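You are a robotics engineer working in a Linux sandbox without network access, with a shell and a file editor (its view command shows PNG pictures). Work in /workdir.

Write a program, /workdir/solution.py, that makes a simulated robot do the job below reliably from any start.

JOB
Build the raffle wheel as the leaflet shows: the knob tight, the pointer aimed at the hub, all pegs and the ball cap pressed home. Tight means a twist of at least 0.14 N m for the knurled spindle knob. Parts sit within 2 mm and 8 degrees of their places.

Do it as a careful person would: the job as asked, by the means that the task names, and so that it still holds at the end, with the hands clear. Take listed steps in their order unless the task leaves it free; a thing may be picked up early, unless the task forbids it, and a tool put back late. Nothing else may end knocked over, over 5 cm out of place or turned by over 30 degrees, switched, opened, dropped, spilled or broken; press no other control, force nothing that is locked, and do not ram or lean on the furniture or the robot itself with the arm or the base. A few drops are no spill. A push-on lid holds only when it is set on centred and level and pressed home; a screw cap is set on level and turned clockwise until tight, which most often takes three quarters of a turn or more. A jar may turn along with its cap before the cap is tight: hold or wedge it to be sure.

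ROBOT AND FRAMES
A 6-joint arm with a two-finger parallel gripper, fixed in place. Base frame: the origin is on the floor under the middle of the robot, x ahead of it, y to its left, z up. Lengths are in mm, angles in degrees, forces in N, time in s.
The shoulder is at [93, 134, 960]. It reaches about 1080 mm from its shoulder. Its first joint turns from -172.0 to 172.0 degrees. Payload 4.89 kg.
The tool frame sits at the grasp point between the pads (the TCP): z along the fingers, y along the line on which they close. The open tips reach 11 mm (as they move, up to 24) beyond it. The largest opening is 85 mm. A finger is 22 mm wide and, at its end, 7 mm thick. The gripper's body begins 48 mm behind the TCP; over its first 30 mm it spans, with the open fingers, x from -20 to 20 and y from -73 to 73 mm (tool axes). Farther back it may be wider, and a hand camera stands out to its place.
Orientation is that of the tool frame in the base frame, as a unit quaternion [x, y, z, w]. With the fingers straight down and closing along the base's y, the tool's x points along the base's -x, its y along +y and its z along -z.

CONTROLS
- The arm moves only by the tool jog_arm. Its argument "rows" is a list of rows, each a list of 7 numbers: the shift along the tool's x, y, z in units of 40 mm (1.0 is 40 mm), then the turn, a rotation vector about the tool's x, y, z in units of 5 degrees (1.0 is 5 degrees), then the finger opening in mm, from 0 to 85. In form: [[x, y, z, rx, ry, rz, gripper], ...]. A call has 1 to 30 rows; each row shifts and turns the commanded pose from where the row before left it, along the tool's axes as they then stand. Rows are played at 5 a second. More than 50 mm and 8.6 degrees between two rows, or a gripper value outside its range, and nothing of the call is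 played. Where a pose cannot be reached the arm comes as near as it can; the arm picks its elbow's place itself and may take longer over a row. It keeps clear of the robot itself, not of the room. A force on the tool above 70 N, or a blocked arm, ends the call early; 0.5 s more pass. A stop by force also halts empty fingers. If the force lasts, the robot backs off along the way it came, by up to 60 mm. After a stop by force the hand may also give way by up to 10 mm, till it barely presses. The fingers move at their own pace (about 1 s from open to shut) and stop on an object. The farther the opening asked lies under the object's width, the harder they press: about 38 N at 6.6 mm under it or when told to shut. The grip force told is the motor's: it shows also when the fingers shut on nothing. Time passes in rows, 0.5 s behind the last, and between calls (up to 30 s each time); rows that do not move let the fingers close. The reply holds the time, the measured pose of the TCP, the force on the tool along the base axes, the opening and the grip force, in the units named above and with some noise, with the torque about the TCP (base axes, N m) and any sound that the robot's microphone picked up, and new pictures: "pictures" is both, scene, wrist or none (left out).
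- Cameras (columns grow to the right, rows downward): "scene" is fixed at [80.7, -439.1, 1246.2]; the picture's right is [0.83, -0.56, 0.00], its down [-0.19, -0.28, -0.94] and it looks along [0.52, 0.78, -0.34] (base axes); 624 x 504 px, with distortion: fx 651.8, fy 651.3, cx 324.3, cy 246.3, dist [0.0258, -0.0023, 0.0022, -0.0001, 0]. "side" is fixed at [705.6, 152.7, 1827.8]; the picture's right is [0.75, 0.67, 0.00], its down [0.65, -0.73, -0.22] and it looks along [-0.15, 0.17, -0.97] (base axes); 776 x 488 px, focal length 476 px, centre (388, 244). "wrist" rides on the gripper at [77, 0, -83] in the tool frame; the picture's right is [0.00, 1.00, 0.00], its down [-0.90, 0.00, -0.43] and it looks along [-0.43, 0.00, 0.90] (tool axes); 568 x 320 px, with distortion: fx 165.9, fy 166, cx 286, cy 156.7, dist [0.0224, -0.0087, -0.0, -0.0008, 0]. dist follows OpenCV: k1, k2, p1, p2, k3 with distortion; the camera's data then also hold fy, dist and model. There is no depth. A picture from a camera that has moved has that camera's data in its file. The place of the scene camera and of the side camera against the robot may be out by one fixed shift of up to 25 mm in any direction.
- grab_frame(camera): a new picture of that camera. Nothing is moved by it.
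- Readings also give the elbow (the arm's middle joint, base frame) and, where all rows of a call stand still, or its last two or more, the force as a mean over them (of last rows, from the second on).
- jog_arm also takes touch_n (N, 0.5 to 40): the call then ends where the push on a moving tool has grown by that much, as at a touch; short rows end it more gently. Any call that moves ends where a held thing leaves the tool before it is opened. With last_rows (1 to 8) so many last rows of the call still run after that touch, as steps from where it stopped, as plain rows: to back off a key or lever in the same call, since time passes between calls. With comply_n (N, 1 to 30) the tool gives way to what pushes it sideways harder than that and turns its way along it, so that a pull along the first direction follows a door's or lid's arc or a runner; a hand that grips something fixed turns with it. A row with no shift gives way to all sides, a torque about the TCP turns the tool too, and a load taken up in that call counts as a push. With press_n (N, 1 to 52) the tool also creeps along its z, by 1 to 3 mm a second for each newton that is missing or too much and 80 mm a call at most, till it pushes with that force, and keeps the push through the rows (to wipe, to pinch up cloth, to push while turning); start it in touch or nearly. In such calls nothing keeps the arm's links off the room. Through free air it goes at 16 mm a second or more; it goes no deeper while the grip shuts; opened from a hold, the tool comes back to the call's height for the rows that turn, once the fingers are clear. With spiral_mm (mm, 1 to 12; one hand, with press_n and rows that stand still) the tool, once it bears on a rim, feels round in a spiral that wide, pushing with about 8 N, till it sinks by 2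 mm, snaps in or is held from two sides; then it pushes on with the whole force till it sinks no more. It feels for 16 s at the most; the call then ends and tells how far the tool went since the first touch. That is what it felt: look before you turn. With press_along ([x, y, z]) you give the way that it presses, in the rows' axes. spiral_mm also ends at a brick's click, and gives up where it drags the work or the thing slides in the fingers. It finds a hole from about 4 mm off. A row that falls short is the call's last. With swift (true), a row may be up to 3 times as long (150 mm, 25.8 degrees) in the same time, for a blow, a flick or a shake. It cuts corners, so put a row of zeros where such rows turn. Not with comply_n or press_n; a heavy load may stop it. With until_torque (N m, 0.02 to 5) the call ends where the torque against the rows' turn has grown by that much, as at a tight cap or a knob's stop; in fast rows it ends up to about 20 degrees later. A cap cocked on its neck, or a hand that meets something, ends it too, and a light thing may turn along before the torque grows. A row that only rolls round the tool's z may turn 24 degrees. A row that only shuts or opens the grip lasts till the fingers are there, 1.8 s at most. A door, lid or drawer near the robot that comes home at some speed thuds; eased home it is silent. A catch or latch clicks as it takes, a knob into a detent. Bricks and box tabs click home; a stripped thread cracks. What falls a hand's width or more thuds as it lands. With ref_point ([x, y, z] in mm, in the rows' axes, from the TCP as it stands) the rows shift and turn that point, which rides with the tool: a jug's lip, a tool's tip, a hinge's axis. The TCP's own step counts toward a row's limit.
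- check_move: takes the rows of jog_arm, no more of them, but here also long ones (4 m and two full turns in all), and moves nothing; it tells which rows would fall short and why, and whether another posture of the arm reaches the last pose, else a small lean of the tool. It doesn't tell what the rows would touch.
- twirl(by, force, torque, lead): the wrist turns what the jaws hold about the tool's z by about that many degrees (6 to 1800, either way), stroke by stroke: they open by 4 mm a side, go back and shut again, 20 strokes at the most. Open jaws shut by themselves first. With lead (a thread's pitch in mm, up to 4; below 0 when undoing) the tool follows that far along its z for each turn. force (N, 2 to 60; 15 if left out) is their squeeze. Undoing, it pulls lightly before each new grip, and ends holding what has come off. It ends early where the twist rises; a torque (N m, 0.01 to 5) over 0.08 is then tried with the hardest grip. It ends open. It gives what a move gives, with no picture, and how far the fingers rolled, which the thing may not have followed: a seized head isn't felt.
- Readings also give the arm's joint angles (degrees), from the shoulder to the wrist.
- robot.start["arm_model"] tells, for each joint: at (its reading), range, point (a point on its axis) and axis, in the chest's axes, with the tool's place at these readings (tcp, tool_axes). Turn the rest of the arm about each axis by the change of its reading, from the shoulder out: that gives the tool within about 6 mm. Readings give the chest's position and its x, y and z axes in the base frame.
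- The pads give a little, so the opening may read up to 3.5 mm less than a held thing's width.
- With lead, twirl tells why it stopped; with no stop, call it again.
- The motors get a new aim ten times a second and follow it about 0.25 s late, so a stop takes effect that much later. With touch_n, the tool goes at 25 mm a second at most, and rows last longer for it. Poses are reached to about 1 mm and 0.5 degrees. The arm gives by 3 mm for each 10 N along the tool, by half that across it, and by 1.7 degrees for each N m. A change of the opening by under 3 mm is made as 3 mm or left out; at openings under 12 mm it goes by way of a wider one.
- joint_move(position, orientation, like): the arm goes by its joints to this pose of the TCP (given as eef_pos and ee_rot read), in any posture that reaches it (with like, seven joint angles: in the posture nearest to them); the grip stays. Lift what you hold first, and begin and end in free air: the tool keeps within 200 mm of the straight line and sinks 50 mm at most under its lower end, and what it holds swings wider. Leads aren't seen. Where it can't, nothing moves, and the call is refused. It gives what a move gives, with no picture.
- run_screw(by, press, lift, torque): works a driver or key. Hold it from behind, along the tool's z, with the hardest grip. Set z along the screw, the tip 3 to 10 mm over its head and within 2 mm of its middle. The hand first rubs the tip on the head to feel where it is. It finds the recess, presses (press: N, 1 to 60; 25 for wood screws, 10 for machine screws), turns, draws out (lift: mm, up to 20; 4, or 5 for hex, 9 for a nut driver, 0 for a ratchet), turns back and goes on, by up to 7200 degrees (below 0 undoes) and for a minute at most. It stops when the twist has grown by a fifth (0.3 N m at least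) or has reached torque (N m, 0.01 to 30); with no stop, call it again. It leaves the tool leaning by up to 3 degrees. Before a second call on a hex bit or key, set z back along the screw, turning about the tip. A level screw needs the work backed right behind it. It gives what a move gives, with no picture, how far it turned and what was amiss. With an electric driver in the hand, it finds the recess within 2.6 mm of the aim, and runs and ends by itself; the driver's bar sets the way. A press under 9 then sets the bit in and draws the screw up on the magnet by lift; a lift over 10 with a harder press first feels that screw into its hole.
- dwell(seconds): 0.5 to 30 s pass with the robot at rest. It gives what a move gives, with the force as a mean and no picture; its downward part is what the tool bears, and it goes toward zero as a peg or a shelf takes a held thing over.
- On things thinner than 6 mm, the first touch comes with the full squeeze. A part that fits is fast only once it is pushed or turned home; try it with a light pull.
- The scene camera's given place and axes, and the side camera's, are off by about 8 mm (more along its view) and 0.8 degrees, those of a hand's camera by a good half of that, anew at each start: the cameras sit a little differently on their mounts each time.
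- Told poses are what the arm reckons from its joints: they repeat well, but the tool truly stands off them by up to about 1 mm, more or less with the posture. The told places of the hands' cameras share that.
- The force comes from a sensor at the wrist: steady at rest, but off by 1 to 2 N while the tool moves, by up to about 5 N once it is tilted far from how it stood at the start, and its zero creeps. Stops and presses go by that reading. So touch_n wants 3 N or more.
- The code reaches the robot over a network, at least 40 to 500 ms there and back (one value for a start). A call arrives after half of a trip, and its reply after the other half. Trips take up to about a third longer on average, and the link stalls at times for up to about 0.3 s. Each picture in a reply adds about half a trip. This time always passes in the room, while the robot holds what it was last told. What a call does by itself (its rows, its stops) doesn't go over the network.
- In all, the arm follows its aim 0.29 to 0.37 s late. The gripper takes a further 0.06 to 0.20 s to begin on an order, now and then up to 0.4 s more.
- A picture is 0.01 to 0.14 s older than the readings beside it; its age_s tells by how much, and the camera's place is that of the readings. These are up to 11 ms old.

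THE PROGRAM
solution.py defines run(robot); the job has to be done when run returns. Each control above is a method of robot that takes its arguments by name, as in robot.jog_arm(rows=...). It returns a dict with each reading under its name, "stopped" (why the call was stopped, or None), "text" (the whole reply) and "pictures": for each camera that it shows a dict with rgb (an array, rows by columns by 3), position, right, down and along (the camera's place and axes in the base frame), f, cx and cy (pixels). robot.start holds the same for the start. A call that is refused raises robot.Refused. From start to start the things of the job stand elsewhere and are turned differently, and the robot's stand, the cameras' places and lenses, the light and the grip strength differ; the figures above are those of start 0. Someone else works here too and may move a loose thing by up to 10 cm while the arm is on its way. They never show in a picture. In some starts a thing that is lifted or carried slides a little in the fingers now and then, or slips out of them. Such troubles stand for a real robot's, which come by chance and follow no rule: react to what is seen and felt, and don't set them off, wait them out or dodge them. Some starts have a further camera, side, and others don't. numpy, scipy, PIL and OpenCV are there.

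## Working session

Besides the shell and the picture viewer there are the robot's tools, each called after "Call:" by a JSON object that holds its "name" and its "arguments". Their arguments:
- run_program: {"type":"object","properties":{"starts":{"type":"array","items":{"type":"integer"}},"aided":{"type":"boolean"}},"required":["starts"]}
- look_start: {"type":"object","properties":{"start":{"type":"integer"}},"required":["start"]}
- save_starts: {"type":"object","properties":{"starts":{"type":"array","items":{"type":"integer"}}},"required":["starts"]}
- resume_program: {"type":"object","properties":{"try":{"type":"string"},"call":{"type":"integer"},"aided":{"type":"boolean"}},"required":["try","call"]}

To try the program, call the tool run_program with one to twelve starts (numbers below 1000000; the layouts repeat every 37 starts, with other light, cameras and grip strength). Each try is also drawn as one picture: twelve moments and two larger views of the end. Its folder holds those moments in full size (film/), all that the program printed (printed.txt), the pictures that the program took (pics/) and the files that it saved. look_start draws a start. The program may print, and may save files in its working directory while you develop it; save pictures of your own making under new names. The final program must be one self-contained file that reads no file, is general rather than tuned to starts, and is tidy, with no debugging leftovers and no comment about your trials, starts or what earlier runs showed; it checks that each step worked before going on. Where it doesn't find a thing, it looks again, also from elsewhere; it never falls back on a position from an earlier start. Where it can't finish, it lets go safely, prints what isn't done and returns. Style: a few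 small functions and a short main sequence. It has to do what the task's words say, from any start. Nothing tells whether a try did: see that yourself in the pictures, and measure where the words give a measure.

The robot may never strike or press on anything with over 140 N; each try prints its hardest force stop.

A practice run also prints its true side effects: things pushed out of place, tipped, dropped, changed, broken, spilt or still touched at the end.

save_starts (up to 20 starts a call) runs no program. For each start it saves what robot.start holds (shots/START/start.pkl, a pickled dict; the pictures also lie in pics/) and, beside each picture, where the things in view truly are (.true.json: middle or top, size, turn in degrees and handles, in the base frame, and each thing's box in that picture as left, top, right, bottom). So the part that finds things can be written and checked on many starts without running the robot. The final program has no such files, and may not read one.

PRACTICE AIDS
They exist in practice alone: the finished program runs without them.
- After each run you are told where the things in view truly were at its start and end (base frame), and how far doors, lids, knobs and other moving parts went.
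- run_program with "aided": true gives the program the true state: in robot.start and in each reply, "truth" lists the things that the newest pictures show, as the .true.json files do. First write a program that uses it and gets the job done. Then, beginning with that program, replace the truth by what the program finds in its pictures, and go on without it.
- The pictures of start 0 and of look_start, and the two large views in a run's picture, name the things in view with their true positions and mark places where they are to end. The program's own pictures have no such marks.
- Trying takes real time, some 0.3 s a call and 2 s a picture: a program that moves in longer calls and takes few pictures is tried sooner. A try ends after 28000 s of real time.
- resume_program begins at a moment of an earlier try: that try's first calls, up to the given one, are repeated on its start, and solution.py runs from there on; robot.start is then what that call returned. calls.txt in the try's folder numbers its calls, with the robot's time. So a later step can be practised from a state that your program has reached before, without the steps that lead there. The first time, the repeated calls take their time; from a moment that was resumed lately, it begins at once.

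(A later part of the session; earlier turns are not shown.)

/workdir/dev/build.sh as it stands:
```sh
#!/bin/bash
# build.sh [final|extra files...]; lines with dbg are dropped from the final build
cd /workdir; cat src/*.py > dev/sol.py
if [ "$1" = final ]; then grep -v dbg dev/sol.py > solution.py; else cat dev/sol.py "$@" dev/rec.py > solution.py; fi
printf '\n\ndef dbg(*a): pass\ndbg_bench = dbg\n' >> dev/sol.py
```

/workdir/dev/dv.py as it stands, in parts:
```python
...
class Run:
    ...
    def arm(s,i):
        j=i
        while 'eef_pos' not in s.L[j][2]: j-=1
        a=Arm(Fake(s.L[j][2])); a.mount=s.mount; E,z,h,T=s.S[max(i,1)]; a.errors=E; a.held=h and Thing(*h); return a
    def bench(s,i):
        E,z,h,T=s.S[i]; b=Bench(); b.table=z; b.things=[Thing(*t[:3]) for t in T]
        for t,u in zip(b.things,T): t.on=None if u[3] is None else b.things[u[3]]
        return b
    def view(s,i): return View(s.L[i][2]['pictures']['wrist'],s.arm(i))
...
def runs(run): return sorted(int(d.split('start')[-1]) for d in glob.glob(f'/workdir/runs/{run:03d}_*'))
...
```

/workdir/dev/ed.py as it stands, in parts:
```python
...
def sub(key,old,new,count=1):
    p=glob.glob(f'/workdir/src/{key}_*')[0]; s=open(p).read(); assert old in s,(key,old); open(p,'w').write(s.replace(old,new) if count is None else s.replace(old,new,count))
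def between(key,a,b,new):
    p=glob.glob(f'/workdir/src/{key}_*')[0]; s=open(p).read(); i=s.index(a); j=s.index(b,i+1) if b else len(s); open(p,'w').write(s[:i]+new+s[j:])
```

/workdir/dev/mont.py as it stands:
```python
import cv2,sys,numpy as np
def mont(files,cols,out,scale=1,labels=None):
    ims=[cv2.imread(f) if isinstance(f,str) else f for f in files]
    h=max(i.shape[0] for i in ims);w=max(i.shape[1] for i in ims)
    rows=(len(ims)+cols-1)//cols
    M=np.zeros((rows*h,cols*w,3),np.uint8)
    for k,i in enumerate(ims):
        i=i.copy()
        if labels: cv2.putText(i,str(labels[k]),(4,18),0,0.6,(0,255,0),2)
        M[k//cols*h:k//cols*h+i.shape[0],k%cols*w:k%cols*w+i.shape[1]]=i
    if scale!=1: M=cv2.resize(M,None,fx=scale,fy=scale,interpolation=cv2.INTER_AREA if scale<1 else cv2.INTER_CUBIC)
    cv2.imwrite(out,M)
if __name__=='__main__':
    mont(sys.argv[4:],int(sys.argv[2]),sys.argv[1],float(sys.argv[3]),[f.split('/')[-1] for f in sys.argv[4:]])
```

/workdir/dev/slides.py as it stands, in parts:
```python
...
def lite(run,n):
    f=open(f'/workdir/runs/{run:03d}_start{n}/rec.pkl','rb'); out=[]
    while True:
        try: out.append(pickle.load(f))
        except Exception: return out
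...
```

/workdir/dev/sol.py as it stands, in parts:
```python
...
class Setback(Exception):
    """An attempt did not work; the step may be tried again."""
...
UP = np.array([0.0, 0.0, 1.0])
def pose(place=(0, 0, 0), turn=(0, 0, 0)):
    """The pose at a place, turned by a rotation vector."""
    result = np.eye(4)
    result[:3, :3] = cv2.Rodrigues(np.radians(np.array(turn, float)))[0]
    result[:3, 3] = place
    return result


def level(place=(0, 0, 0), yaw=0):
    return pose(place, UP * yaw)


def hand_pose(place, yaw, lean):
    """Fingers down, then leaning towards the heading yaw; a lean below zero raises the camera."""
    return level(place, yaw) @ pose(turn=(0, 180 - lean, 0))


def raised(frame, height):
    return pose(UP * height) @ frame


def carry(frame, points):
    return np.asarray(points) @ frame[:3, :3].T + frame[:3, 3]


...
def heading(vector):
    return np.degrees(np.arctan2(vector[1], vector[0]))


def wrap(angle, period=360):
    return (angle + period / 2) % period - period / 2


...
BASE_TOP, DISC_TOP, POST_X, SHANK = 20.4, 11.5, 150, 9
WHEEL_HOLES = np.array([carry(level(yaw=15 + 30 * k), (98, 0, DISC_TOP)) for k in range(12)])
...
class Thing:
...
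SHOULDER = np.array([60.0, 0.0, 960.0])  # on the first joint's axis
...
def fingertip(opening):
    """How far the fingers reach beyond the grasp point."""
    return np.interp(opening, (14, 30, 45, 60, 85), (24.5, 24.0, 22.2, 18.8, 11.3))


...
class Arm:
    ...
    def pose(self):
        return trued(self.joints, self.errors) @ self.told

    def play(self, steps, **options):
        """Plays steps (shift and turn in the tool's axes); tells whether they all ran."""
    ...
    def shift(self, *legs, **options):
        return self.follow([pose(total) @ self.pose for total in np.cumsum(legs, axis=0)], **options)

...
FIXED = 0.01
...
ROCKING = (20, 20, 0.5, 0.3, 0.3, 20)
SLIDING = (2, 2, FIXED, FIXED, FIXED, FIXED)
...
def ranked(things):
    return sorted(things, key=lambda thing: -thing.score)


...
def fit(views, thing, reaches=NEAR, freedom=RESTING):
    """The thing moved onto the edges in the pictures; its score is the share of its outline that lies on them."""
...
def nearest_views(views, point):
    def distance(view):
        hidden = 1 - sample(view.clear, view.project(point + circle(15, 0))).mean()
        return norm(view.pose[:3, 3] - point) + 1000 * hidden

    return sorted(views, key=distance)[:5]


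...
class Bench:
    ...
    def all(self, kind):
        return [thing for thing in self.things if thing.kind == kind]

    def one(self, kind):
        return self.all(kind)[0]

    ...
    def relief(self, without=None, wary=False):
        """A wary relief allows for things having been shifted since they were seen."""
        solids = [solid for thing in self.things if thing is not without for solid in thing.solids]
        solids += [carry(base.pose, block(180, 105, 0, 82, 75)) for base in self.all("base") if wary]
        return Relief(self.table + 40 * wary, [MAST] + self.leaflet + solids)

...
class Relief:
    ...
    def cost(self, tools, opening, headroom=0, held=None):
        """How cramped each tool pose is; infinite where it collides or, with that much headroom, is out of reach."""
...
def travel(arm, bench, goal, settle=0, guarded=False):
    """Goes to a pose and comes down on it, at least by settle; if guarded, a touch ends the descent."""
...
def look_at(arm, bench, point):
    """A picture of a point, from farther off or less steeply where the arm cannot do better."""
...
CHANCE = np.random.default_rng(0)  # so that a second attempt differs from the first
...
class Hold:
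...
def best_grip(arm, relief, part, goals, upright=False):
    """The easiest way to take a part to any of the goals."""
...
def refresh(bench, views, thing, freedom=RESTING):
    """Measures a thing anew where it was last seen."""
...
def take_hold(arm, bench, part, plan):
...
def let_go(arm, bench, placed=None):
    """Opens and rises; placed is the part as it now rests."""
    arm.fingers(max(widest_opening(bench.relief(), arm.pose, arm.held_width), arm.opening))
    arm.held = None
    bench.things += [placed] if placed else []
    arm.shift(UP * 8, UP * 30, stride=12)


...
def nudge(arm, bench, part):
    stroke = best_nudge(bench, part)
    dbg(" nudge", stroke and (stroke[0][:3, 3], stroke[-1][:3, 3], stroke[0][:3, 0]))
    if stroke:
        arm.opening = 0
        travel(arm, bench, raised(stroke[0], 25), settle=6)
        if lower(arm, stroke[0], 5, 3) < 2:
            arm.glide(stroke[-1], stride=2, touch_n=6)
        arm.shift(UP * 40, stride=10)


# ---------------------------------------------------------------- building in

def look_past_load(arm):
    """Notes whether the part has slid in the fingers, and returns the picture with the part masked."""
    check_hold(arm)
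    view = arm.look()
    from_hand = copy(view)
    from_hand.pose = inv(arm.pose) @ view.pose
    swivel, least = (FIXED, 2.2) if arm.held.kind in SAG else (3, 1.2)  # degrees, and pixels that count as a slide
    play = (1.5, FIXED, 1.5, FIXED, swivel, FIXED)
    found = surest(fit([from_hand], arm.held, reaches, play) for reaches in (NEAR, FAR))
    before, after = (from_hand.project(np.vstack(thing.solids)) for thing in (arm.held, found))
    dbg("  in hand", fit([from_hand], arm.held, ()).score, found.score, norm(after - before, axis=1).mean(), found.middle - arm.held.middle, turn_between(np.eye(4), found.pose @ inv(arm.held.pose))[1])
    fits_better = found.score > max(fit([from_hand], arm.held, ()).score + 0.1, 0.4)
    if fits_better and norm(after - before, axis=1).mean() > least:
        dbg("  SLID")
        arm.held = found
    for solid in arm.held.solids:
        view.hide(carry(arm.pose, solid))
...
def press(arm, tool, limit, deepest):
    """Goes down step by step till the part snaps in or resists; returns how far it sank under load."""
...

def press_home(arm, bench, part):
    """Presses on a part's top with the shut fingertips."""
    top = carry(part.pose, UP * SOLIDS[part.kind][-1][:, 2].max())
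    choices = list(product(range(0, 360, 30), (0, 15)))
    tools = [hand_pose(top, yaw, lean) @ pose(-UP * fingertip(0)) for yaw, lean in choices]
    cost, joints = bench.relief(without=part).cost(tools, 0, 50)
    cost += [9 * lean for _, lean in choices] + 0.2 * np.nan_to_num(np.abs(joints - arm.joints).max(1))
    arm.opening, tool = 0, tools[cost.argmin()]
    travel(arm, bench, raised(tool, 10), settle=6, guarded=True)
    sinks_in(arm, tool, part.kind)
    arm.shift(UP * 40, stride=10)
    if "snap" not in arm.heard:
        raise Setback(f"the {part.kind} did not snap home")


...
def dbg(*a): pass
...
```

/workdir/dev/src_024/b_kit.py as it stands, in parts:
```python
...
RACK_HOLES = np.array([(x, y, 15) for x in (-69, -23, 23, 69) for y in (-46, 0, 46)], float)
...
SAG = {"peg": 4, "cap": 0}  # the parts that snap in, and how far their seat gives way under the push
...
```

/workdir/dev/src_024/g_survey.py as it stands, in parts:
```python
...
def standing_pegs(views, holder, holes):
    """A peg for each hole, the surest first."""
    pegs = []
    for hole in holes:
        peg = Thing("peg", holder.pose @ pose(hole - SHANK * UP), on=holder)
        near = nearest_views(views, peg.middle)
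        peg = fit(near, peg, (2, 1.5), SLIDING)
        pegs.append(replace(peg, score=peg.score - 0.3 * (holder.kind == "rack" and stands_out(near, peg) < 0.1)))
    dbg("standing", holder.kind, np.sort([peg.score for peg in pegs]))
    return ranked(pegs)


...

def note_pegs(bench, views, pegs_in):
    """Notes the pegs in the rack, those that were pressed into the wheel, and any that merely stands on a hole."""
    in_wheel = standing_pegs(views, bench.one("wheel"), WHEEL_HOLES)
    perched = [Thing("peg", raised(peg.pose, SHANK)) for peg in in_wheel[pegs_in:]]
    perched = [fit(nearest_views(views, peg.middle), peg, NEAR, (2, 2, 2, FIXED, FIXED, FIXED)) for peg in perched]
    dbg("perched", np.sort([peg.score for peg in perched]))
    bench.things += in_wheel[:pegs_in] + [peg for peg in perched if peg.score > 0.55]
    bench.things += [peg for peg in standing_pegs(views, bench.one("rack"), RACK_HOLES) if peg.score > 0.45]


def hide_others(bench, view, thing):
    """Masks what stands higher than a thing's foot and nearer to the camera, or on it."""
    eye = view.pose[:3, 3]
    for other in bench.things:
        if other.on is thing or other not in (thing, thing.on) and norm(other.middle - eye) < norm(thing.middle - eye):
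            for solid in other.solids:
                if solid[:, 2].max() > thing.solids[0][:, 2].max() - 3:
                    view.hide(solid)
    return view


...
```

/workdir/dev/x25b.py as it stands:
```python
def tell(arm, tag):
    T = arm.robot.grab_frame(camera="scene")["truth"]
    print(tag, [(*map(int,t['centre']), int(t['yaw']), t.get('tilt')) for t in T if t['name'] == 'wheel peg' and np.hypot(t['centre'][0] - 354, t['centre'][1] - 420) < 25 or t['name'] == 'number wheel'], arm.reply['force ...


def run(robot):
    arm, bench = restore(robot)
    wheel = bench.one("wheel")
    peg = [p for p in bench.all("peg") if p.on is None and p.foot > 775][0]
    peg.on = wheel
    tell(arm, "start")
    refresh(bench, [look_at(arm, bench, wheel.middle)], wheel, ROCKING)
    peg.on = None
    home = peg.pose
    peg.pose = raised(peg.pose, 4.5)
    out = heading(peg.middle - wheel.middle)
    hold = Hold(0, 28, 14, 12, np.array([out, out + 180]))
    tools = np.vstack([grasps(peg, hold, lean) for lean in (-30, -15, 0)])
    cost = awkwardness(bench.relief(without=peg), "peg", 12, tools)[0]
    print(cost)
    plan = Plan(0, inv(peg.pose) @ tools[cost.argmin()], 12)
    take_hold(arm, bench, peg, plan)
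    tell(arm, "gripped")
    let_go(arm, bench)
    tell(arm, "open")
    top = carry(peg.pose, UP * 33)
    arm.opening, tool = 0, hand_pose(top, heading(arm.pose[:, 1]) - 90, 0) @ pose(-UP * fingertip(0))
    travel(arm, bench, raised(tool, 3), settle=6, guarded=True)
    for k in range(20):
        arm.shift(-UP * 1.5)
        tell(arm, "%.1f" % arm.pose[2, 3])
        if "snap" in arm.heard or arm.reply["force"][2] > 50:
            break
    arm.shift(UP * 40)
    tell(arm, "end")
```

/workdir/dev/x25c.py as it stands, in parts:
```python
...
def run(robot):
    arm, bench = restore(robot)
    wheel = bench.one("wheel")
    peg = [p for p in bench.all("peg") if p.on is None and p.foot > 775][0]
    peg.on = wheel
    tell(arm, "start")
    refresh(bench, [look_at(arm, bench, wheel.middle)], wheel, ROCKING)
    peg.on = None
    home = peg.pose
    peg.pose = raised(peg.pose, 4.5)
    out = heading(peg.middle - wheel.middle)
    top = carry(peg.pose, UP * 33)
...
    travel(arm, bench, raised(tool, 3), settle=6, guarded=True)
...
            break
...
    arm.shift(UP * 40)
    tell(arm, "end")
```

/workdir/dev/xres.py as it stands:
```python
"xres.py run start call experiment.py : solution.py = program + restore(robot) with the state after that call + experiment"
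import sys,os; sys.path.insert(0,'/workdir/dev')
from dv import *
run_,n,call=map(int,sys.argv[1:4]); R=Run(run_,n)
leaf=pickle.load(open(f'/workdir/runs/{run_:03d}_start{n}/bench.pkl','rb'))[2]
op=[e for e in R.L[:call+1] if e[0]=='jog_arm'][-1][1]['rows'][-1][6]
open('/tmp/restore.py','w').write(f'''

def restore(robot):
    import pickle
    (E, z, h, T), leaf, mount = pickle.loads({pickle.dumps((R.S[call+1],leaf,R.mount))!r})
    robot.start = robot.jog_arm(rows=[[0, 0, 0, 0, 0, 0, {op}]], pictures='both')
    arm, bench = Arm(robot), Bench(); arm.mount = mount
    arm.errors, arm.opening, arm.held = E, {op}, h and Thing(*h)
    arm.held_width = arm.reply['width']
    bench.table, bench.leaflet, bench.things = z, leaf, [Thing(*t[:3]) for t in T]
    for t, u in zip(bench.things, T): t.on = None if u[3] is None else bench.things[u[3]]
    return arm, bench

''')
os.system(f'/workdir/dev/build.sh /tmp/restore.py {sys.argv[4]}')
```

Call:
{"name": "resume_program", "arguments": {"try": "024_start234", "call": 487, "aided": true}}

```text
start 234: the program ran to its end; ended at 1086 s after 57 calls; force stops 0; side effects: none; picture: runs/026_start234/film.png
truly, at the start (base frame, mm): raffle wheel base middle [450.0, 490.0, 790.0], turned 0.0 degrees; brass thrust collar middle [696.0, 315.0, 755.0], turned -49.0 degrees; number wheel middle [86.0, 451.0, 766.0], turned 4.0 degrees; blue fibre washer middle [878.0, 427.0, 752.0], turned -122.0 degrees; green pillar middle [481.0, 302.0, 765.0], turned 23.0 degrees; brass pointer middle [731.0, 425.0, 755.0], turned 32.0 degrees; knurled spindle knob middle [841.0, 319.0, 760.0], turned -108.0 degrees; wheel peg middle [648.0, 452.0, 756.0], turned 119.0 degrees; wheel peg middle [653.0, 392.0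, 756.0], turned 19.0 degrees; wheel peg middle [763.0, 509.0, 772.0], turned 0.0 degrees; wheel peg middle [790.0, 427.0, 756.0], turned -180.0 degrees; wheel peg middle [631.0, 518.0, 756.0], turned -101.0 degrees; wheel peg middle [717.0, 555.0, 772.0], turned 0.0 degrees; wheel peg middle [763.0, 555.0, 772.0], turned 0.0 degrees; wheel peg middle [902.0, 510.0, 756.0], turned 170.0 degrees; wheel peg middle [633.0, 586.0, 756.0], turned 162.0 degrees
truly, at the end (base frame, mm): raffle wheel base middle [450.0, 490.0, 790.0], turned 0.0 degrees; number wheel middle [425.0, 490.0, 797.0], turned -35.0 degrees; blue fibre washer middle [425.0, 490.0, 815.0], turned -159.0 degrees; green pillar middle [481.0, 302.0, 765.0], turned 23.0 degrees; brass pointer middle [731.0, 425.0, 755.0], turned 32.0 degrees; knurled spindle knob middle [425.0, 490.0, 829.0], turned -49.0 degrees; wheel peg middle [329.0, 473.0, 801.0], turned 161.0 degrees; wheel peg middle [392.0, 398.0, 801.0], turned -70.0 degrees; wheel peg middle [763.0, 509.0, 772.0], turned 0.0 degrees; wheel peg middle [459.0, 582.0, 801.0], turned 173.0 degrees; wheel peg middle [871.0, 434.0, 756.0], turned 137.0 degrees; wheel peg middle [717.0, 555.0, 772.0], turned 0.0 degrees; wheel peg middle [763.0, 555.0, 772.0], turned 0.0 degrees; wheel peg middle [362.0, 565.0, 801.0], turned 160.0 degrees; wheel peg middle [350.0, 427.0, 800.0], turned 132.0 degrees; wheel peg middle [717.0, 601.0, 772.0], turned 0.0 degrees
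start [(425, 490, 797, -33, 0), (353, 423, 805, 136, 5)] [-0.7, -0.1, -0.1] 
[  inf  6.77   inf 22.13   inf 45.63]
gripped [(425, 490, 797, -33, 0), (352, 424, 806, 136, 1)] [0.2, -2.6, 0.6] 
open [(425, 490, 797, -33, 0), (352, 424, 806, 136, 1)] [-0.1, -2.7, -0.5] 
849.6 [(425, 490, 797, -33, 0), (352, 424, 806, 136, 1)] [-1.0, -0.3, 0.2] 
848.6 [(425, 490, 797, -33, 0), (352, 424, 806, 136, 1)] [-0.9, 0.0, 0.0] 
846.7 [(425, 490, 797, -33, 0), (352, 424, 806, 136, 1)] [-0.6, 0.1, 0.5] 
845.7 [(425, 490, 797, -33, 0), (352, 424, 806, 136, 1)] [-0.5, 0.0, 0.6] 
843.9 [(425, 490, 797, -33, 1), (352, 424, 804, 136, 1)] [-1.0, -0.5, 0.9] 
843.5 [(425, 490, 797, -33, 2), (352, 424, 803, 136, 0)] [-0.9, -0.6, 2.8] 
843.3 [(425, 490, 797, -33, 2), (352, 424, 803, 136, 1)] [-1.2, -0.7, 5.3] 
843.0 [(425, 490, 797, -33, 2), (353, 424, 803, 136, 1)] [-1.5, -1.2, 9.5] 
842.5 [(425, 490, 797, -33, 2), (353, 425, 803, 136, 2)] [-1.7, -1.5, 12.0] 
841.9 [(425, 490, 797, -34, 2), (352, 425, 802, 136, 3)] [-1.6, -1.2, 13.7] 
841.2 [(425, 490, 797, -34, 2), (352, 425, 802, 136, 5)] [-1.7, -1.7, 16.3] 
840.7 [(425, 490, 797, -34, 2), (352, 425, 801, 136, 5)] [-1.9, -1.3, 18.7] 
840.7 [(425, 490, 797, -34, 2), (352, 426, 801, 136, 6)] [-2.1, -1.4, 22.1] 
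840.5 [(425, 490, 797, -35, 2), (352, 426, 801, 136, 6)] [-2.6, -1.7, 24.9] 
840.4 [(425, 490, 797, -35, 2), (352, 426, 801, 136, 6)] [-3.6, -2.5, 29.5] 
840.2 [(425, 490, 797, -35, 2), (352, 426, 801, 136, 6)] [-3.9, -3.0, 32.6] 
840.1 [(425, 490, 797, -35, 2), (352, 426, 800, 136, 6)] [-4.4, -3.3, 34.9] 
839.9 [(425, 490, 797, -35, 2), (352, 426, 800, 136, 6)] [-5.2, -4.0, 40.0] 
836.0 [(425, 490, 797, -35, 2), (350, 427, 797, 132, 2)] [-3.5, -3.2, 32.7] snap
end [(425, 490, 797, -35, 0), (350, 427, 800, 132, 1)] [-0.9, 0.1, 0.1] snap
cpu 2
```

```bash
cd /workdir && python - <<'EOF'
s=open('dev/x25b.py').read()
a=s.index("    hold = Hold(")
s=s[:a]+'''    top = carry(peg.pose, UP * 33)
    arm.opening, tool = 0, hand_pose(top, out + 180, 0) @ pose(-UP * fingertip(0))
    travel(arm, bench, raised(tool, 3), settle=6, guarded=True)
    press(arm, tool, 36, -12)
    tell(arm, "pressed")
    here = arm.pose
    for a in range(0, 720, 45):
        if "snap" in arm.heard:
            break
        step = level(yaw=a)[:3, 0] * 2.5 - (level(yaw=a - 45)[:3, 0] * 2.5 if a else 0)
        arm.play([np.r_[step @ here[:3, :3], 0, 0, 0]])
        tell(arm, "%d %s" % (a, (arm.pose - here)[:3, 3].round(1)))
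    arm.shift(UP * 40)
    tell(arm, "end")
'''
open('dev/x25c.py','w').write(s)
EOF
python dev/xres.py 24 234 487 dev/x25c.py && echo ok
```

```text
ok
```

Call:
{"name": "resume_program", "arguments": {"try": "024_start234", "call": 487, "aided": true}}

```text
start 234: the program ran to its end; ended at 1053 s after 17 calls; force stops 0; side effects: none; picture: runs/027_start234/film.png
truly, at the start (base frame, mm): raffle wheel base middle [450.0, 490.0, 790.0], turned 0.0 degrees; brass thrust collar middle [696.0, 315.0, 755.0], turned -49.0 degrees; number wheel middle [86.0, 451.0, 766.0], turned 4.0 degrees; blue fibre washer middle [878.0, 427.0, 752.0], turned -122.0 degrees; green pillar middle [481.0, 302.0, 765.0], turned 23.0 degrees; brass pointer middle [731.0, 425.0, 755.0], turned 32.0 degrees; knurled spindle knob middle [841.0, 319.0, 760.0], turned -108.0 degrees; wheel peg middle [648.0, 452.0, 756.0], turned 119.0 degrees; wheel peg middle [653.0, 392.0, 756.0], turned 19.0 degrees; wheel peg middle [763.0, 509.0, 772.0], turned 0.0 degrees; wheel peg middle [790.0, 427.0, 756.0], turned -180.0 degrees; wheel peg middle [631.0, 518.0, 756.0], turned -101.0 degrees; wheel peg middle [717.0, 555.0, 772.0], turned 0.0 degrees; wheel peg middle [763.0, 555.0, 772.0], turned 0.0 degrees; wheel peg middle [902.0, 510.0, 756.0], turned 170.0 degrees; wheel peg middle [633.0, 586.0, 756.0], turned 162.0 degrees
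truly, at the end (base frame, mm): raffle wheel base middle [450.0, 490.0, 790.0], turned 0.0 degrees; number wheel middle [425.0, 490.0, 797.0], turned -31.0 degrees; blue fibre washer middle [425.0, 490.0, 815.0], turned -156.0 degrees; green pillar middle [481.0, 302.0, 765.0], turned 23.0 degrees; brass pointer middle [731.0, 425.0, 755.0], turned 32.0 degrees; knurled spindle knob middle [425.0, 490.0, 829.0], turned -49.0 degrees; wheel peg middle [330.0, 467.0, 801.0], turned 165.0 degrees; wheel peg middle [398.0, 396.0, 801.0], turned -67.0 degrees; wheel peg middle [763.0, 509.0, 772.0], turned 0.0 degrees; wheel peg middle [452.0, 584.0, 801.0], turned 177.0 degrees; wheel peg middle [871.0, 434.0, 756.0], turned 137.0 degrees; wheel peg middle [717.0, 555.0, 772.0], turned 0.0 degrees; wheel peg middle [763.0, 555.0, 772.0], turned 0.0 degrees; wheel peg middle [357.0, 561.0, 801.0], turned 164.0 degrees; wheel peg middle [355.0, 423.0, 801.0], turned 136.0 degrees; wheel peg middle [717.0, 601.0, 772.0], turned 0.0 degrees
start [(425, 490, 797, -33, 0), (353, 423, 805, 136, 5)] [-0.7, -0.1, -0.1] 
pressed [(425, 490, 797, -31, 2), (354, 422, 798, 136, 1)] [-3.1, -2.2, 17.7] snap
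end [(425, 490, 797, -31, 0), (355, 423, 801, 136, 2)] [-0.6, -0.3, -0.2] snap
cpu 1
```

```bash
cd /workdir && python - <<'EOF'
s=open('dev/x25c.py').read()
s=s.replace('''    refresh(bench, [look_at(arm, bench, wheel.middle)], wheel, ROCKING)\n''','')
s=s.replace("hand_pose(top, out + 180, 0)","hand_pose(top, heading(arm.pose[:, 1]) - 90, 0)").replace("36, -12","40, -12")
open('dev/x25d.py','w').write(s)
EOF
python dev/xres.py 24 234 487 dev/x25d.py && echo ok
```

```text
ok
```

Call:
{"name": "resume_program", "arguments": {"try": "024_start234", "call": 487, "aided": true}}

```text
start 234: the program ran to its end; ended at 1077 s after 51 calls; force stops 0; side effects: none; picture: runs/028_start234/film.png
truly, at the start (base frame, mm): raffle wheel base middle [450.0, 490.0, 790.0], turned 0.0 degrees; brass thrust collar middle [696.0, 315.0, 755.0], turned -49.0 degrees; number wheel middle [86.0, 451.0, 766.0], turned 4.0 degrees; blue fibre washer middle [878.0, 427.0, 752.0], turned -122.0 degrees; green pillar middle [481.0, 302.0, 765.0], turned 23.0 degrees; brass pointer middle [731.0, 425.0, 755.0], turned 32.0 degrees; knurled spindle knob middle [841.0, 319.0, 760.0], turned -108.0 degrees; wheel peg middle [648.0, 452.0, 756.0], turned 119.0 degrees; wheel peg middle [653.0, 392.0, 756.0], turned 19.0 degrees; wheel peg middle [763.0, 509.0, 772.0], turned 0.0 degrees; wheel peg middle [790.0, 427.0, 756.0], turned -180.0 degrees; wheel peg middle [631.0, 518.0, 756.0], turned -101.0 degrees; wheel peg middle [717.0, 555.0, 772.0], turned 0.0 degrees; wheel peg middle [763.0, 555.0, 772.0], turned 0.0 degrees; wheel peg middle [902.0, 510.0, 756.0], turned 170.0 degrees; wheel peg middle [633.0, 586.0, 756.0], turned 162.0 degrees
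truly, at the end (base frame, mm): raffle wheel base middle [450.0, 490.0, 790.0], turned 0.0 degrees; number wheel middle [425.0, 490.0, 797.0], turned -33.0 degrees; blue fibre washer middle [425.0, 490.0, 815.0], turned -157.0 degrees; green pillar middle [481.0, 302.0, 765.0], turned 23.0 degrees; brass pointer middle [731.0, 425.0, 755.0], turned 32.0 degrees; knurled spindle knob middle [425.0, 490.0, 829.0], turned -49.0 degrees; wheel peg middle [329.0, 469.0, 801.0], turned 163.0 degrees; wheel peg middle [396.0, 397.0, 801.0], turned -68.0 degrees; wheel peg middle [763.0, 509.0, 772.0], turned 0.0 degrees; wheel peg middle [455.0, 583.0, 801.0], turned 176.0 degrees; wheel peg middle [871.0, 434.0, 756.0], turned 137.0 degrees; wheel peg middle [717.0, 555.0, 772.0], turned 0.0 degrees; wheel peg middle [763.0, 555.0, 772.0], turned 0.0 degrees; wheel peg middle [359.0, 562.0, 801.0], turned 163.0 degrees; wheel peg middle [354.0, 423.0, 805.0], turned 141.0 degrees; wheel peg middle [717.0, 601.0, 772.0], turned 0.0 degrees
start [(425, 490, 797, -33, 0), (353, 423, 805, 136, 5)] [-0.7, -0.1, -0.1] 
pressed [(425, 490, 797, -34, 2), (353, 424, 801, 136, 8)] [-4.4, -2.9, 41.8] 
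0 [ 0.4 -0.6  0.2] [(425, 490, 797, -33, 2), (354, 424, 801, 136, 8)] [-9.4, -5.9, 43.3] 
45 [ 0.3 -0.4  0.2] [(425, 490, 797, -33, 2), (354, 424, 801, 136, 8)] [-7.7, -7.9, 43.4] 
90 [-0.5  0.6  0.2] [(425, 490, 797, -34, 2), (353, 425, 801, 136, 8)] [-6.8, -8.1, 43.1] 
135 [-1.3  1.1  0.2] [(425, 490, 797, -35, 2), (352, 426, 801, 136, 8)] [-3.2, -3.9, 41.7] 
180 [-1.7  1.1  0.1] [(425, 490, 797, -35, 2), (352, 426, 801, 136, 8)] [-0.4, 0.4, 40.3] 
225 [-1.   0.1 -0. ] [(425, 490, 797, -34, 2), (353, 425, 801, 137, 8)] [-1.7, 2.3, 40.6] 
270 [ 0.3 -1.1 -0.2] [(425, 490, 797, -33, 2), (354, 424, 801, 138, 8)] [-2.8, 1.4, 40.7] 
315 [ 1.4 -1.5 -0.1] [(425, 490, 797, -32, 2), (355, 423, 801, 138, 8)] [-4.5, -1.2, 41.5] 
360 [ 1.4 -1.2 -0.2] [(425, 490, 797, -33, 2), (355, 423, 801, 138, 8)] [-7.6, -7.5, 43.2] 
405 [ 0.6 -0.3 -0.1] [(425, 490, 797, -33, 2), (354, 424, 801, 137, 8)] [-6.8, -8.4, 43.3] 
450 [-0.5  0.8 -0.1] [(425, 490, 797, -34, 2), (352, 425, 800, 137, 7)] [-7.0, -8.5, 43.3] 
495 [-1.6  1.4 -0.1] [(425, 490, 797, -35, 2), (352, 426, 800, 137, 8)] [-3.8, -4.1, 41.7] 
540 [-1.9  1.4 -0.1] [(425, 490, 797, -35, 2), (352, 426, 800, 137, 8)] [-0.8, 0.8, 40.2] 
585 [-1.   0.3 -0.2] [(425, 490, 797, -34, 2), (353, 425, 800, 138, 8)] [-1.9, 2.5, 39.6] 
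630 [ 0.2 -1.  -0.5] [(425, 490, 797, -33, 2), (354, 424, 800, 139, 8)] [-2.2, 2.8, 39.5] 
675 [ 1.1 -1.7 -0.5] [(425, 490, 797, -33, 2), (354, 423, 800, 140, 8)] [-4.1, -0.9, 38.8] 
end [(425, 490, 797, -33, 0), (354, 423, 805, 141, 6)] [-0.7, -0.4, -0.2] 
cpu 1
```

```bash
cd /workdir && sed -n '60,$p' dev/dv.py && cat > /tmp/t.py <<'EOF'
import sys; sys.path.insert(0,'/workdir/dev')
from dv import *
R=Run(24,234)
import re
ends=[int(l[1:].split()[0]) for l in open('/workdir/runs/024_start234/dbg.txt') if 'standing wheel' in l]
for end in ends[1:]:
    idx=[i for i in range(end,0,-1) if R.L[i][0]=='grab_frame'][:19]
    V=[R.view(i) for i in idx]; b=R.bench(idx[0]); w=b.one('wheel')
    print(end, 'bad hole', np.argmin(norm(carry(w.pose,WHEEL_HOLES)[:,:2]-(352,418),axis=1)))
    for h in (0,4.5,9):
        row=[]
        for hole in WHEEL_HOLES:
            peg=Thing('peg',w.pose@pose(hole+(h-SHANK)*UP)); row.append(fit(nearest_views(V,peg.middle),peg,(2,1.5),SLIDING).score)
        print(' ',h,np.array(row))
    row=[]
    for hole in WHEEL_HOLES:
        peg=Thing('peg',w.pose@pose(hole+(4.5-SHANK)*UP)); f=fit(nearest_views(V,peg.middle),peg,(4,2.5,1.5,1.5),(1,1,10,FIXED,FIXED,FIXED)); row.append((f.score,(inv(w.pose)@f.pose)[2,3]-2.5))
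    print(np.array(row).T)
EOF
python /tmp/t.py
```

```text
        else: last=e[2]
    return V,z,leaf,[Thing(*t[:2]) for t in things]
class Run:
    "a recorded run: state(i) is what the program believed when it made call i"
    def __init__(s,run,n):
        s.L=rec(run,n); s.mount=Arm(Real(s.L[0][2])).mount if run>17 and s.L[0][2].get('time_s')==0 else MOUNT; s.S={}; s.n=n; f=open(f'/workdir/runs/{run:03d}_start{n}/state.pkl','rb')
        while True:
            try: e=pickle.load(f); s.S[e[0]]=e[1:]
            except Exception: break
    def arm(s,i):
        j=i
        while 'eef_pos' not in s.L[j][2]: j-=1
        a=Arm(Fake(s.L[j][2])); a.mount=s.mount; E,z,h,T=s.S[max(i,1)]; a.errors=E; a.held=h and Thing(*h); return a
    def bench(s,i):
        E,z,h,T=s.S[i]; b=Bench(); b.table=z; b.things=[Thing(*t[:3]) for t in T]
        for t,u in zip(b.things,T): t.on=None if u[3] is None else b.things[u[3]]
        return b
    def view(s,i): return View(s.L[i][2]['pictures']['wrist'],s.arm(i))
    def looks(s,*names): return [i for i,e in enumerate(s.L) if e[0]=='grab_frame' and all(n in e[3] for n in names)]
    def true(s,i,kind,near):
        return min((t for t in s.L[i][2]['truth'] if KIND.get(t['name'],'cap')==kind),key=lambda t:norm(np.array(t['centre'])-near),default=None)
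def runs(run): return sorted(int(d.split('start')[-1]) for d in glob.glob(f'/workdir/runs/{run:03d}_*'))
def profile(v,T,r,z0,z1,k=12,step=2,gamma=1):
    "picture laid on the plane through T's z axis that faces the camera"
    z=T[:3,2]; x=unit(np.cross(z,T[:3,3]-v.pose[:3,3])); Z,X=np.meshgrid(np.arange(z1,z0,-1/k),np.arange(-r,r,1/k),indexing='ij')
    im=sample(v.rgb,v.project(T[:3,3]+Z[...,None]*z+X[...,None]*x)).clip(0,255); im=np.ascontiguousarray((255*(im/255)**gamma).astype(np.uint8)[...,::-1])
    for h in range(int(np.ceil(z0/step))*step,z1,step):
        y=int((z1-h)*k); cv2.putText(im,str(h),(0,y+4),0,.38,(255,0,0))
        for u in range(-int(r/step)*step+step,r,step): im[y-1:y+1,int((u+r)*k)-1:int((u+r)*k)+1]=(255,0,0) if u else (0,0,255)
    return im
432 bad hole 5
  0 [0.65 0.09 0.56 0.16 0.56 0.16 0.56 0.15 0.18 0.12 0.08 0.24]
  4.5 [0.52 0.11 0.48 0.19 0.44 0.12 0.47 0.11 0.2  0.11 0.07 0.18]
  9 [0.4  0.1  0.28 0.18 0.42 0.14 0.37 0.13 0.23 0.11 0.11 0.18]
[[ 0.68  0.12  0.61  0.17  0.59  0.15  0.52  0.18  0.17  0.16  0.13  0.18]
 [-1.11 10.34 -1.    7.92 -0.3  11.29  2.43 11.93  8.11  8.07  9.4   3.06]]
525 bad hole 5
  0 [0.68 0.11 0.6  0.08 0.53 0.37 0.61 0.17 0.14 0.08 0.1  0.13]
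  4.5 [0.52 0.11 0.42 0.18 0.53 0.51 0.49 0.13 0.1  0.05 0.1  0.09]
  9 [0.46 0.14 0.28 0.17 0.45 0.42 0.33 0.16 0.1  0.13 0.11 0.14]
[[ 0.66  0.14  0.62  0.18  0.55  0.53  0.55  0.16  0.15  0.13  0.14  0.2 ]
 [ 0.22  5.98 -1.1   9.57  5.31  2.76  2.49  4.77 12.4  11.63  9.15  7.35]]
828 bad hole 5
  0 [0.67 0.15 0.6  0.59 0.59 0.29 0.59 0.14 0.16 0.67 0.59 0.68]
  4.5 [0.56 0.11 0.48 0.57 0.6  0.45 0.49 0.17 0.13 0.45 0.39 0.55]
  9 [0.42 0.12 0.3  0.55 0.6  0.38 0.4  0.19 0.14 0.33 0.3  0.45]
[[ 0.73  0.11  0.62  0.58  0.59  0.46  0.58  0.19  0.16  0.68  0.56  0.7 ]
 [-1.27  9.72 -0.57  3.59  4.63  4.57  1.54  8.18  7.56 -0.44  0.18  0.07]]
1144 bad hole 5
  0 [0.72 0.55 0.62 0.55 0.61 0.45 0.59 0.64 0.65 0.66 0.59 0.6 ]
  4.5 [0.56 0.4  0.48 0.47 0.44 0.56 0.47 0.51 0.59 0.5  0.48 0.58]
  9 [0.4  0.34 0.35 0.4  0.37 0.41 0.29 0.4  0.48 0.38 0.36 0.44]
[[ 0.65  0.55  0.64  0.5   0.61  0.6   0.59  0.66  0.73  0.68  0.64  0.69]
 [ 0.49  0.39 -0.26  1.98  0.04  3.7  -0.1  -0.07  1.03  1.16  1.87  1.94]]
1270 bad hole 4
  0 [0.48 0.54 0.49 0.64 0.42 0.55 0.69 0.63 0.57 0.67 0.65 0.67]
  4.5 [0.41 0.42 0.46 0.5  0.52 0.52 0.52 0.52 0.53 0.52 0.58 0.54]
  9 [0.31 0.28 0.35 0.43 0.37 0.35 0.42 0.41 0.4  0.41 0.47 0.44]
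[[ 0.41  0.55  0.51  0.65  0.56  0.53  0.68  0.68  0.63  0.7   0.72  0.71]
 [ 4.29 -0.3   1.42  0.37  3.59  2.38 -0.37  1.82  2.19  1.29  1.45  0.95]]
1457 bad hole 4
  0 [0.53 0.65 0.55 0.6  0.4  0.58 0.66 0.61 0.59 0.54 0.6  0.63]
  4.5 [0.43 0.52 0.48 0.48 0.57 0.47 0.53 0.56 0.45 0.47 0.52 0.58]
  9 [0.28 0.34 0.35 0.34 0.38 0.35 0.48 0.45 0.35 0.34 0.39 0.46]
[[ 0.52  0.66  0.51  0.63  0.55  0.57  0.65  0.66  0.61  0.57  0.64  0.64]
 [ 0.94 -0.63  3.39 -0.87  4.99 -0.57  0.35  1.91  0.78  1.79  1.7   0.2 ]]
1620 bad hole 4
  0 [0.48 0.65 0.56 0.56 0.43 0.53 0.65 0.6  0.62 0.64 0.62 0.66]
  4.5 [0.39 0.49 0.45 0.41 0.53 0.43 0.44 0.5  0.44 0.52 0.56 0.57]
  9 [0.33 0.36 0.33 0.32 0.38 0.32 0.41 0.45 0.31 0.38 0.42 0.45]
[[ 0.42  0.66  0.55  0.57  0.57  0.56  0.66  0.67  0.62  0.66  0.66  0.61]
 [ 3.85 -0.14 -0.07 -0.52  3.48 -0.63  0.39  1.19  1.02  1.35  1.92  2.45]]
1744 bad hole 4
  0 [0.41 0.6  0.59 0.53 0.45 0.59 0.69 0.65 0.67 0.49 0.67 0.74]
  4.5 [0.35 0.46 0.52 0.48 0.57 0.41 0.62 0.61 0.46 0.36 0.62 0.57]
  9 [0.24 0.34 0.38 0.38 0.42 0.32 0.5  0.46 0.33 0.31 0.42 0.42]
[[ 0.44  0.58  0.57  0.48  0.59  0.61  0.67  0.68  0.69  0.48  0.72  0.72]
 [ 0.55 -0.82  2.4   4.57  3.37 -0.86  0.82  1.53  0.81  0.68  1.5   0.55]]
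```

```bash
cd /workdir && cat > /tmp/t.py <<'EOF'
import sys; sys.path.insert(0,'/workdir/dev')
from slides import *
for run in (21,23,24):
  for n in runs(run):
    if 'press 48' not in open(f'/workdir/runs/{run:03d}_start{n}/dbg.txt').read(): continue
    L=lite(run,n); w=None
    for i,e in enumerate(L):
        for t in e[2].get('truth') or []:
            if t['name']=='number wheel': w=np.array(t['centre'])
        if 'press_home' not in e[3] and 'press' in e[3] and e[2].get('width',9)<2 and 'press' not in L[i+1][3] or 'press_home' in e[3] and 'press' in e[3] and 'press' not in L[i+1][3]:
            r=e[2]; T=pose(r['eef_pos'],Rotation.from_quat(r['ee_rot']).as_rotvec(degrees=True)); out=heading(T[:3,3]-w); F=np.array(L[i-1][2]['force'])@level(yaw=out)[:3,:3]
            print(run,n,i,'out %.0f'%out,'bearing %.0f'%heading(T[:3,3]-SHOULDER),'x vs radial %.0f'%abs(wrap(heading(T[:,0])-out,180)),'lean %.2f'%T[2,0],F.round(1),r.get('heard'))
EOF
python /tmp/t.py
```

```text
21 124 298 out 164 bearing 59 x vs radial 44 lean -0.00 [-0.9  1.6 17.8] snap
21 124 451 out -47 bearing 40 x vs radial 47 lean -0.01 [-1.7 -1.5 18.2] snap
21 124 1016 out -1 bearing 40 x vs radial 59 lean 0.01 [-2.8 -1.2 14.3] snap
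21 186 305 out 105 bearing 58 x vs radial 15 lean 0.00 [-1.2 -0.3 12. ] snap
21 186 376 out -44 bearing 40 x vs radial 44 lean -0.00 [-0.6 -0.2 16.2] snap
21 186 419 out -75 bearing 41 x vs radial 75 lean 0.00 [ 0.2 -1.  17.5] snap
21 187 304 out -76 bearing 50 x vs radial 77 lean -0.00 [ 0.3 -1.2  4.8] snap
21 189 301 out -99 bearing 42 x vs radial 81 lean -0.00 [ 0.2 -0.2  6.8] snap
21 189 397 out -69 bearing 38 x vs radial 68 lean -0.01 [ 0.1 -0.5 17.2] snap
21 190 432 out 104 bearing -35 x vs radial 76 lean -0.00 [0.2 0.  7.8] snap
21 191 299 out 135 bearing 56 x vs radial 15 lean 0.00 [-1.1 -0.1 14.4] snap
21 201 246 out -60 bearing 15 x vs radial 60 lean -0.01 [-1.3  0.1 17.3] snap
23 203 310 out -137 bearing 60 x vs radial 77 lean 0.00 [ 2.5  0.2 15.9] snap
23 203 484 out -105 bearing 53 x vs radial 45 lean 0.00 [ 0.2 -0.4 17.7] snap
23 203 607 out 135 bearing 66 x vs radial 15 lean -0.00 [ 0.4 -0.6  9.7] snap
23 208 567 out 45 bearing 53 x vs radial 45 lean 0.00 [ 0.2  0.2 13. ] snap
23 210 240 out 15 bearing 52 x vs radial 45 lean -0.00 [ 0.1 -1.2 16.2] snap
24 203 400 out -15 bearing 48 x vs radial 44 lean -0.00 [-1.  -0.2 16.4] snap
24 203 456 out -138 bearing 60 x vs radial 78 lean 0.00 [-0.5 -0.7 18.6] snap
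24 203 541 out 104 bearing 64 x vs radial 76 lean -0.00 [ 1.8  0.3 17.6] snap
24 208 717 out -105 bearing 50 x vs radial 15 lean 0.01 [ 6.3  1.  23.9] snap
24 225 295 out -165 bearing -48 x vs radial 15 lean -0.00 [1.2 0.3 7.3] snap
24 229 287 out 135 bearing 64 x vs radial 45 lean -0.01 [-0.5 -0.5 16.4] snap
24 229 415 out -103 bearing 50 x vs radial 47 lean -0.01 [ 1.5 -0.9 24.7] snap
24 229 715 out -164 bearing 62 x vs radial 16 lean -0.01 [ 0.6 -0.7 17.8] snap
24 230 266 out -126 bearing 44 x vs radial 83 lean 0.00 [ 0.3 -0.  15.1] snap
24 230 854 out 171 bearing 57 x vs radial 81 lean -0.00 [ 0.4  1.6 12.8] snap
24 233 501 out 133 bearing 55 x vs radial 16 lean 0.01 [-2.  -0.1 15.6] snap
24 234 484 out -135 bearing 55 x vs radial 15 lean -0.00 [11.7 -1.  57.3] None
24 234 673 out 163 bearing 62 x vs radial 76 lean -0.00 [ 1.6  1.1 16.6] snap
24 234 1703 out -137 bearing 55 x vs radial 43 lean -0.01 [14.5 -0.6 58.5] None
24 252 219 out -166 bearing 72 x vs radial 46 lean -0.01 [ 0.1  1.5 12. ] snap
```

```bash
cd /workdir && cat > /tmp/e.py <<'EOF'
import sys; sys.path.insert(0,'dev')
from ed import *
sub('i', '''def press_home(arm, bench, part):
    """Presses on a part's top with the shut fingertips."""''', '''def press_top(arm, bench, part):
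    """Presses on a part's top with the shut fingertips."""''')
sub('i', '''    arm.opening, tool = 0, tools[cost.argmin()]''', '''    arm.opening, tool = 0, tools[np.argmin(cost + CHANCE.uniform(0, 20, len(tools)))]''')
sub('i', '''    arm.shift(UP * 40, stride=10)
    if "snap" not in arm.heard:
        raise Setback(f"the {part.kind} did not snap home")
''', '''    arm.shift(UP * 40, stride=10)


def straighten(arm, bench, part):
    """Shuts the fingers on a part that has jammed aslant, half way home."""
    part.pose = raised(part.pose, SAG[part.kind])
    take_hold(arm, bench, part, best_grip(arm, bench.relief(without=part), part, part.pose[None]))
    let_go(arm, bench)


def press_home(arm, bench, part):
    home = part.pose
    for _ in range(4):
        press_top(arm, bench, part)
        if "snap" in arm.heard:
            part.pose = home
            return
        straighten(arm, bench, part)
        part.pose = raised(part.pose, home[2, 3] - part.pose[2, 3])
    raise Setback(f"the {part.kind} did not snap home")
''')
sub('g', '''    """A peg for each hole, the surest first."""''', '''    """The peg that best fits the pictures, for each hole."""''')
sub('g', '''    return ranked(pegs)
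''', '''    return pegs
''')
between('g', 'def note_pegs', 'def hide_others', '''def note_pegs(bench, views, pegs_in):
    """Notes the pegs in the rack, those that were pressed into the wheel, and any that stands proud of it."""
    wheel = bench.one("wheel")
    home, *higher = (standing_pegs(views, wheel, WHEEL_HOLES + UP * height) for height in (0, SHANK / 2, SHANK))
    holes = sorted(zip(home, map(surest, zip(*higher))), key=lambda pegs: pegs[1].score - 2 * pegs[0].score)
    bench.things += [peg for peg, _ in holes[:pegs_in]]
    bench.things += [replace(proud, on=None) for _, proud in holes[pegs_in:] if proud.score > 0.42]
    bench.things += [peg for peg in standing_pegs(views, bench.one("rack"), RACK_HOLES) if peg.score > 0.45]


''')
EOF
python /tmp/e.py && cat dev/ed.py && grep -n "def note_pegs" -A16 src/g_survey.py && sed -n '60,$p' src/b_kit.py
```

```text
import glob
def sub(key,old,new,count=1):
    p=glob.glob(f'/workdir/src/{key}_*')[0]; s=open(p).read(); assert old in s,(key,old); open(p,'w').write(s.replace(old,new) if count is None else s.replace(old,new,count))
def between(key,a,b,new):
    p=glob.glob(f'/workdir/src/{key}_*')[0]; s=open(p).read(); i=s.index(a); j=s.index(b,i+1) if b else len(s); open(p,'w').write(s[:i]+new+s[j:])
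138:def note_pegs(bench, views, pegs_in):
139-    """Notes the pegs in the rack, those that were pressed into the wheel, and any that stands proud of it."""
140-    wheel = bench.one("wheel")
141-    home, *higher = (standing_pegs(views, wheel, WHEEL_HOLES + UP * height) for height in (0, SHANK / 2, SHANK))
142-    holes = sorted(zip(home, map(surest, zip(*higher))), key=lambda pegs: pegs[1].score - 2 * pegs[0].score)
143-    bench.things += [peg for peg, _ in holes[:pegs_in]]
144-    bench.things += [replace(proud, on=None) for _, proud in holes[pegs_in:] if proud.score > 0.42]
145-    bench.things += [peg for peg in standing_pegs(views, bench.one("rack"), RACK_HOLES) if peg.score > 0.45]
146-
147-
148-def hide_others(bench, view, thing):
149-    """Masks what stands higher than a thing's foot and nearer to the camera, or on it."""
150-    eye = view.pose[:3, 3]
151-    for other in bench.things:
152-        if other.on is thing or other not in (thing, thing.on) and norm(other.middle - eye) < norm(thing.middle - eye):
153-            for solid in other.solids:
154-                if solid[:, 2].max() > thing.solids[0][:, 2].max() - 3:
    score: float = 0.0
    on: object = None  # the Thing that it is fitted to

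    @property
    def solids(self):
        sunk = self.kind == "peg" and self.on is not None
        return [carry(self.pose, solid) for solid in SOLIDS[self.kind][sunk:]]

    @property
    def upright(self):
        return self.pose[2, 2] > 0.9

    @property
    def lying(self):
        return abs(self.pose[2, 2]) < 0.7

    @property
    def built_in(self):
        return self.on is not None and self.on.kind != "rack"

    @property
    def foot(self):
        return np.vstack(self.solids)[:, 2].min()

    @property
    def middle(self):
        points = np.vstack(SOLIDS[self.kind])
        return carry(self.pose, (points.min(0) + points.max(0)) / 2)

    def over(self, place):
        """The same thing, slid level till its middle is over a place."""
        return Thing(self.kind, pose((place - self.middle) * (1, 1, 0)) @ self.pose)


def at_rest(kind, place, yaw, tilt):
    """A thing on a level top, with its middle over a place."""
    thing = Thing(kind, level(yaw=yaw) @ pose(turn=(0, -tilt, 0)))
    return Thing(kind, pose(place - np.r_[thing.middle[:2], thing.foot]) @ thing.pose)
```

```bash
cd /workdir && grep -h "perched" runs/02[0-4]*/dbg.txt runs/019*/dbg.txt | tr -d '[]' | awk 'NF>3{print $NF}' | sort -n | tail -12 | tr '\n' ' '; cat > /tmp/e.py <<'EOF'
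import sys; sys.path.insert(0,'dev')
from ed import *
between('i','def straighten','def tighten','''def straighten(arm, bench, peg):
    """Shuts the fingers on a peg that has jammed aslant, half way home."""
    peg.pose = raised(peg.pose, SHANK / 2)
    take_hold(arm, bench, peg, best_grip(arm, bench.relief(without=peg), peg, peg.pose[None]))
    let_go(arm, bench)
    peg.pose = raised(peg.pose, -SHANK / 2)


def press_home(arm, bench, part):
    home = part.pose
    for _ in range(4):
        press_top(arm, bench, part)
        if "snap" in arm.heard:
            part.pose = home
            return
        if part.kind == "peg":
            straighten(arm, bench, part)
    raise Setback(f"the {part.kind} did not snap home")


''')
EOF
python /tmp/e.py; python - <<'EOF'
s=open('/workdir/dev/x25b.py').read()
a=s.index("def run(")
s=s[:a]+'''
_pt, _st = press_top, straighten
def press_top(arm, bench, part):
    _pt(arm, bench, part); tell(arm, "pressed")
def straighten(arm, bench, part):
    _st(arm, bench, part); tell(arm, "straight")

def run(robot):
    global CHANCE
    CHANCE = np.random.default_rng(SEED)
    arm, bench = restore(robot)
    peg = [p for p in bench.all("peg") if p.on is None and p.foot > 775][0]
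    press_home(arm, bench, peg)
'''
open('/workdir/dev/x25e.py','w').write(s.replace('SEED','1'))
EOF
python dev/xres.py 24 234 487 dev/x25e.py && echo ok
```

```text
0.38 0.39 0.4 0.41 0.43 0.46 0.5 0.54 0.54 0.56 0.62 0.67 ok
```

Call:
{"name": "resume_program", "arguments": {"try": "024_start234", "call": 487, "aided": true}}

```text
start 234: the program ran to its end; ended at 1094 s after 48 calls; force stops 0; side effects: none; picture: runs/029_start234/film.png
truly, at the start (base frame, mm): raffle wheel base middle [450.0, 490.0, 790.0], turned 0.0 degrees; brass thrust collar middle [696.0, 315.0, 755.0], turned -49.0 degrees; number wheel middle [86.0, 451.0, 766.0], turned 4.0 degrees; blue fibre washer middle [878.0, 427.0, 752.0], turned -122.0 degrees; green pillar middle [481.0, 302.0, 765.0], turned 23.0 degrees; brass pointer middle [731.0, 425.0, 755.0], turned 32.0 degrees; knurled spindle knob middle [841.0, 319.0, 760.0], turned -108.0 degrees; wheel peg middle [648.0, 452.0, 756.0], turned 119.0 degrees; wheel peg middle [653.0, 392.0, 756.0], turned 19.0 degrees; wheel peg middle [763.0, 509.0, 772.0], turned 0.0 degrees; wheel peg middle [790.0, 427.0, 756.0], turned -180.0 degrees; wheel peg middle [631.0, 518.0, 756.0], turned -101.0 degrees; wheel peg middle [717.0, 555.0, 772.0], turned 0.0 degrees; wheel peg middle [763.0, 555.0, 772.0], turned 0.0 degrees; wheel peg middle [902.0, 510.0, 756.0], turned 170.0 degrees; wheel peg middle [633.0, 586.0, 756.0], turned 162.0 degrees
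truly, at the end (base frame, mm): raffle wheel base middle [450.0, 490.0, 790.0], turned 0.0 degrees; number wheel middle [425.0, 490.0, 797.0], turned -33.0 degrees; blue fibre washer middle [425.0, 490.0, 815.0], turned -158.0 degrees; green pillar middle [481.0, 302.0, 765.0], turned 23.0 degrees; brass pointer middle [731.0, 425.0, 755.0], turned 32.0 degrees; knurled spindle knob middle [425.0, 490.0, 829.0], turned -49.0 degrees; wheel peg middle [329.0, 470.0, 801.0], turned 163.0 degrees; wheel peg middle [394.0, 397.0, 801.0], turned -69.0 degrees; wheel peg middle [763.0, 509.0, 772.0], turned 0.0 degrees; wheel peg middle [456.0, 583.0, 801.0], turned 175.0 degrees; wheel peg middle [871.0, 434.0, 756.0], turned 137.0 degrees; wheel peg middle [717.0, 555.0, 772.0], turned 0.0 degrees; wheel peg middle [763.0, 555.0, 772.0], turned 0.0 degrees; wheel peg middle [360.0, 563.0, 801.0], turned 162.0 degrees; wheel peg middle [352.0, 425.0, 800.0], turned 138.0 degrees; wheel peg middle [717.0, 601.0, 772.0], turned 0.0 degrees
pressed [(425, 490, 797, -34, 0), (352, 424, 805, 137, 5)] [-0.7, -0.5, 0.0] 
straight [(425, 490, 797, -34, 0), (351, 424, 806, 138, 3)] [0.0, -2.2, 0.0] 
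pressed [(425, 490, 797, -33, 0), (352, 425, 800, 138, 0)] [-0.6, -0.2, -0.3] snap
cpu 1
```

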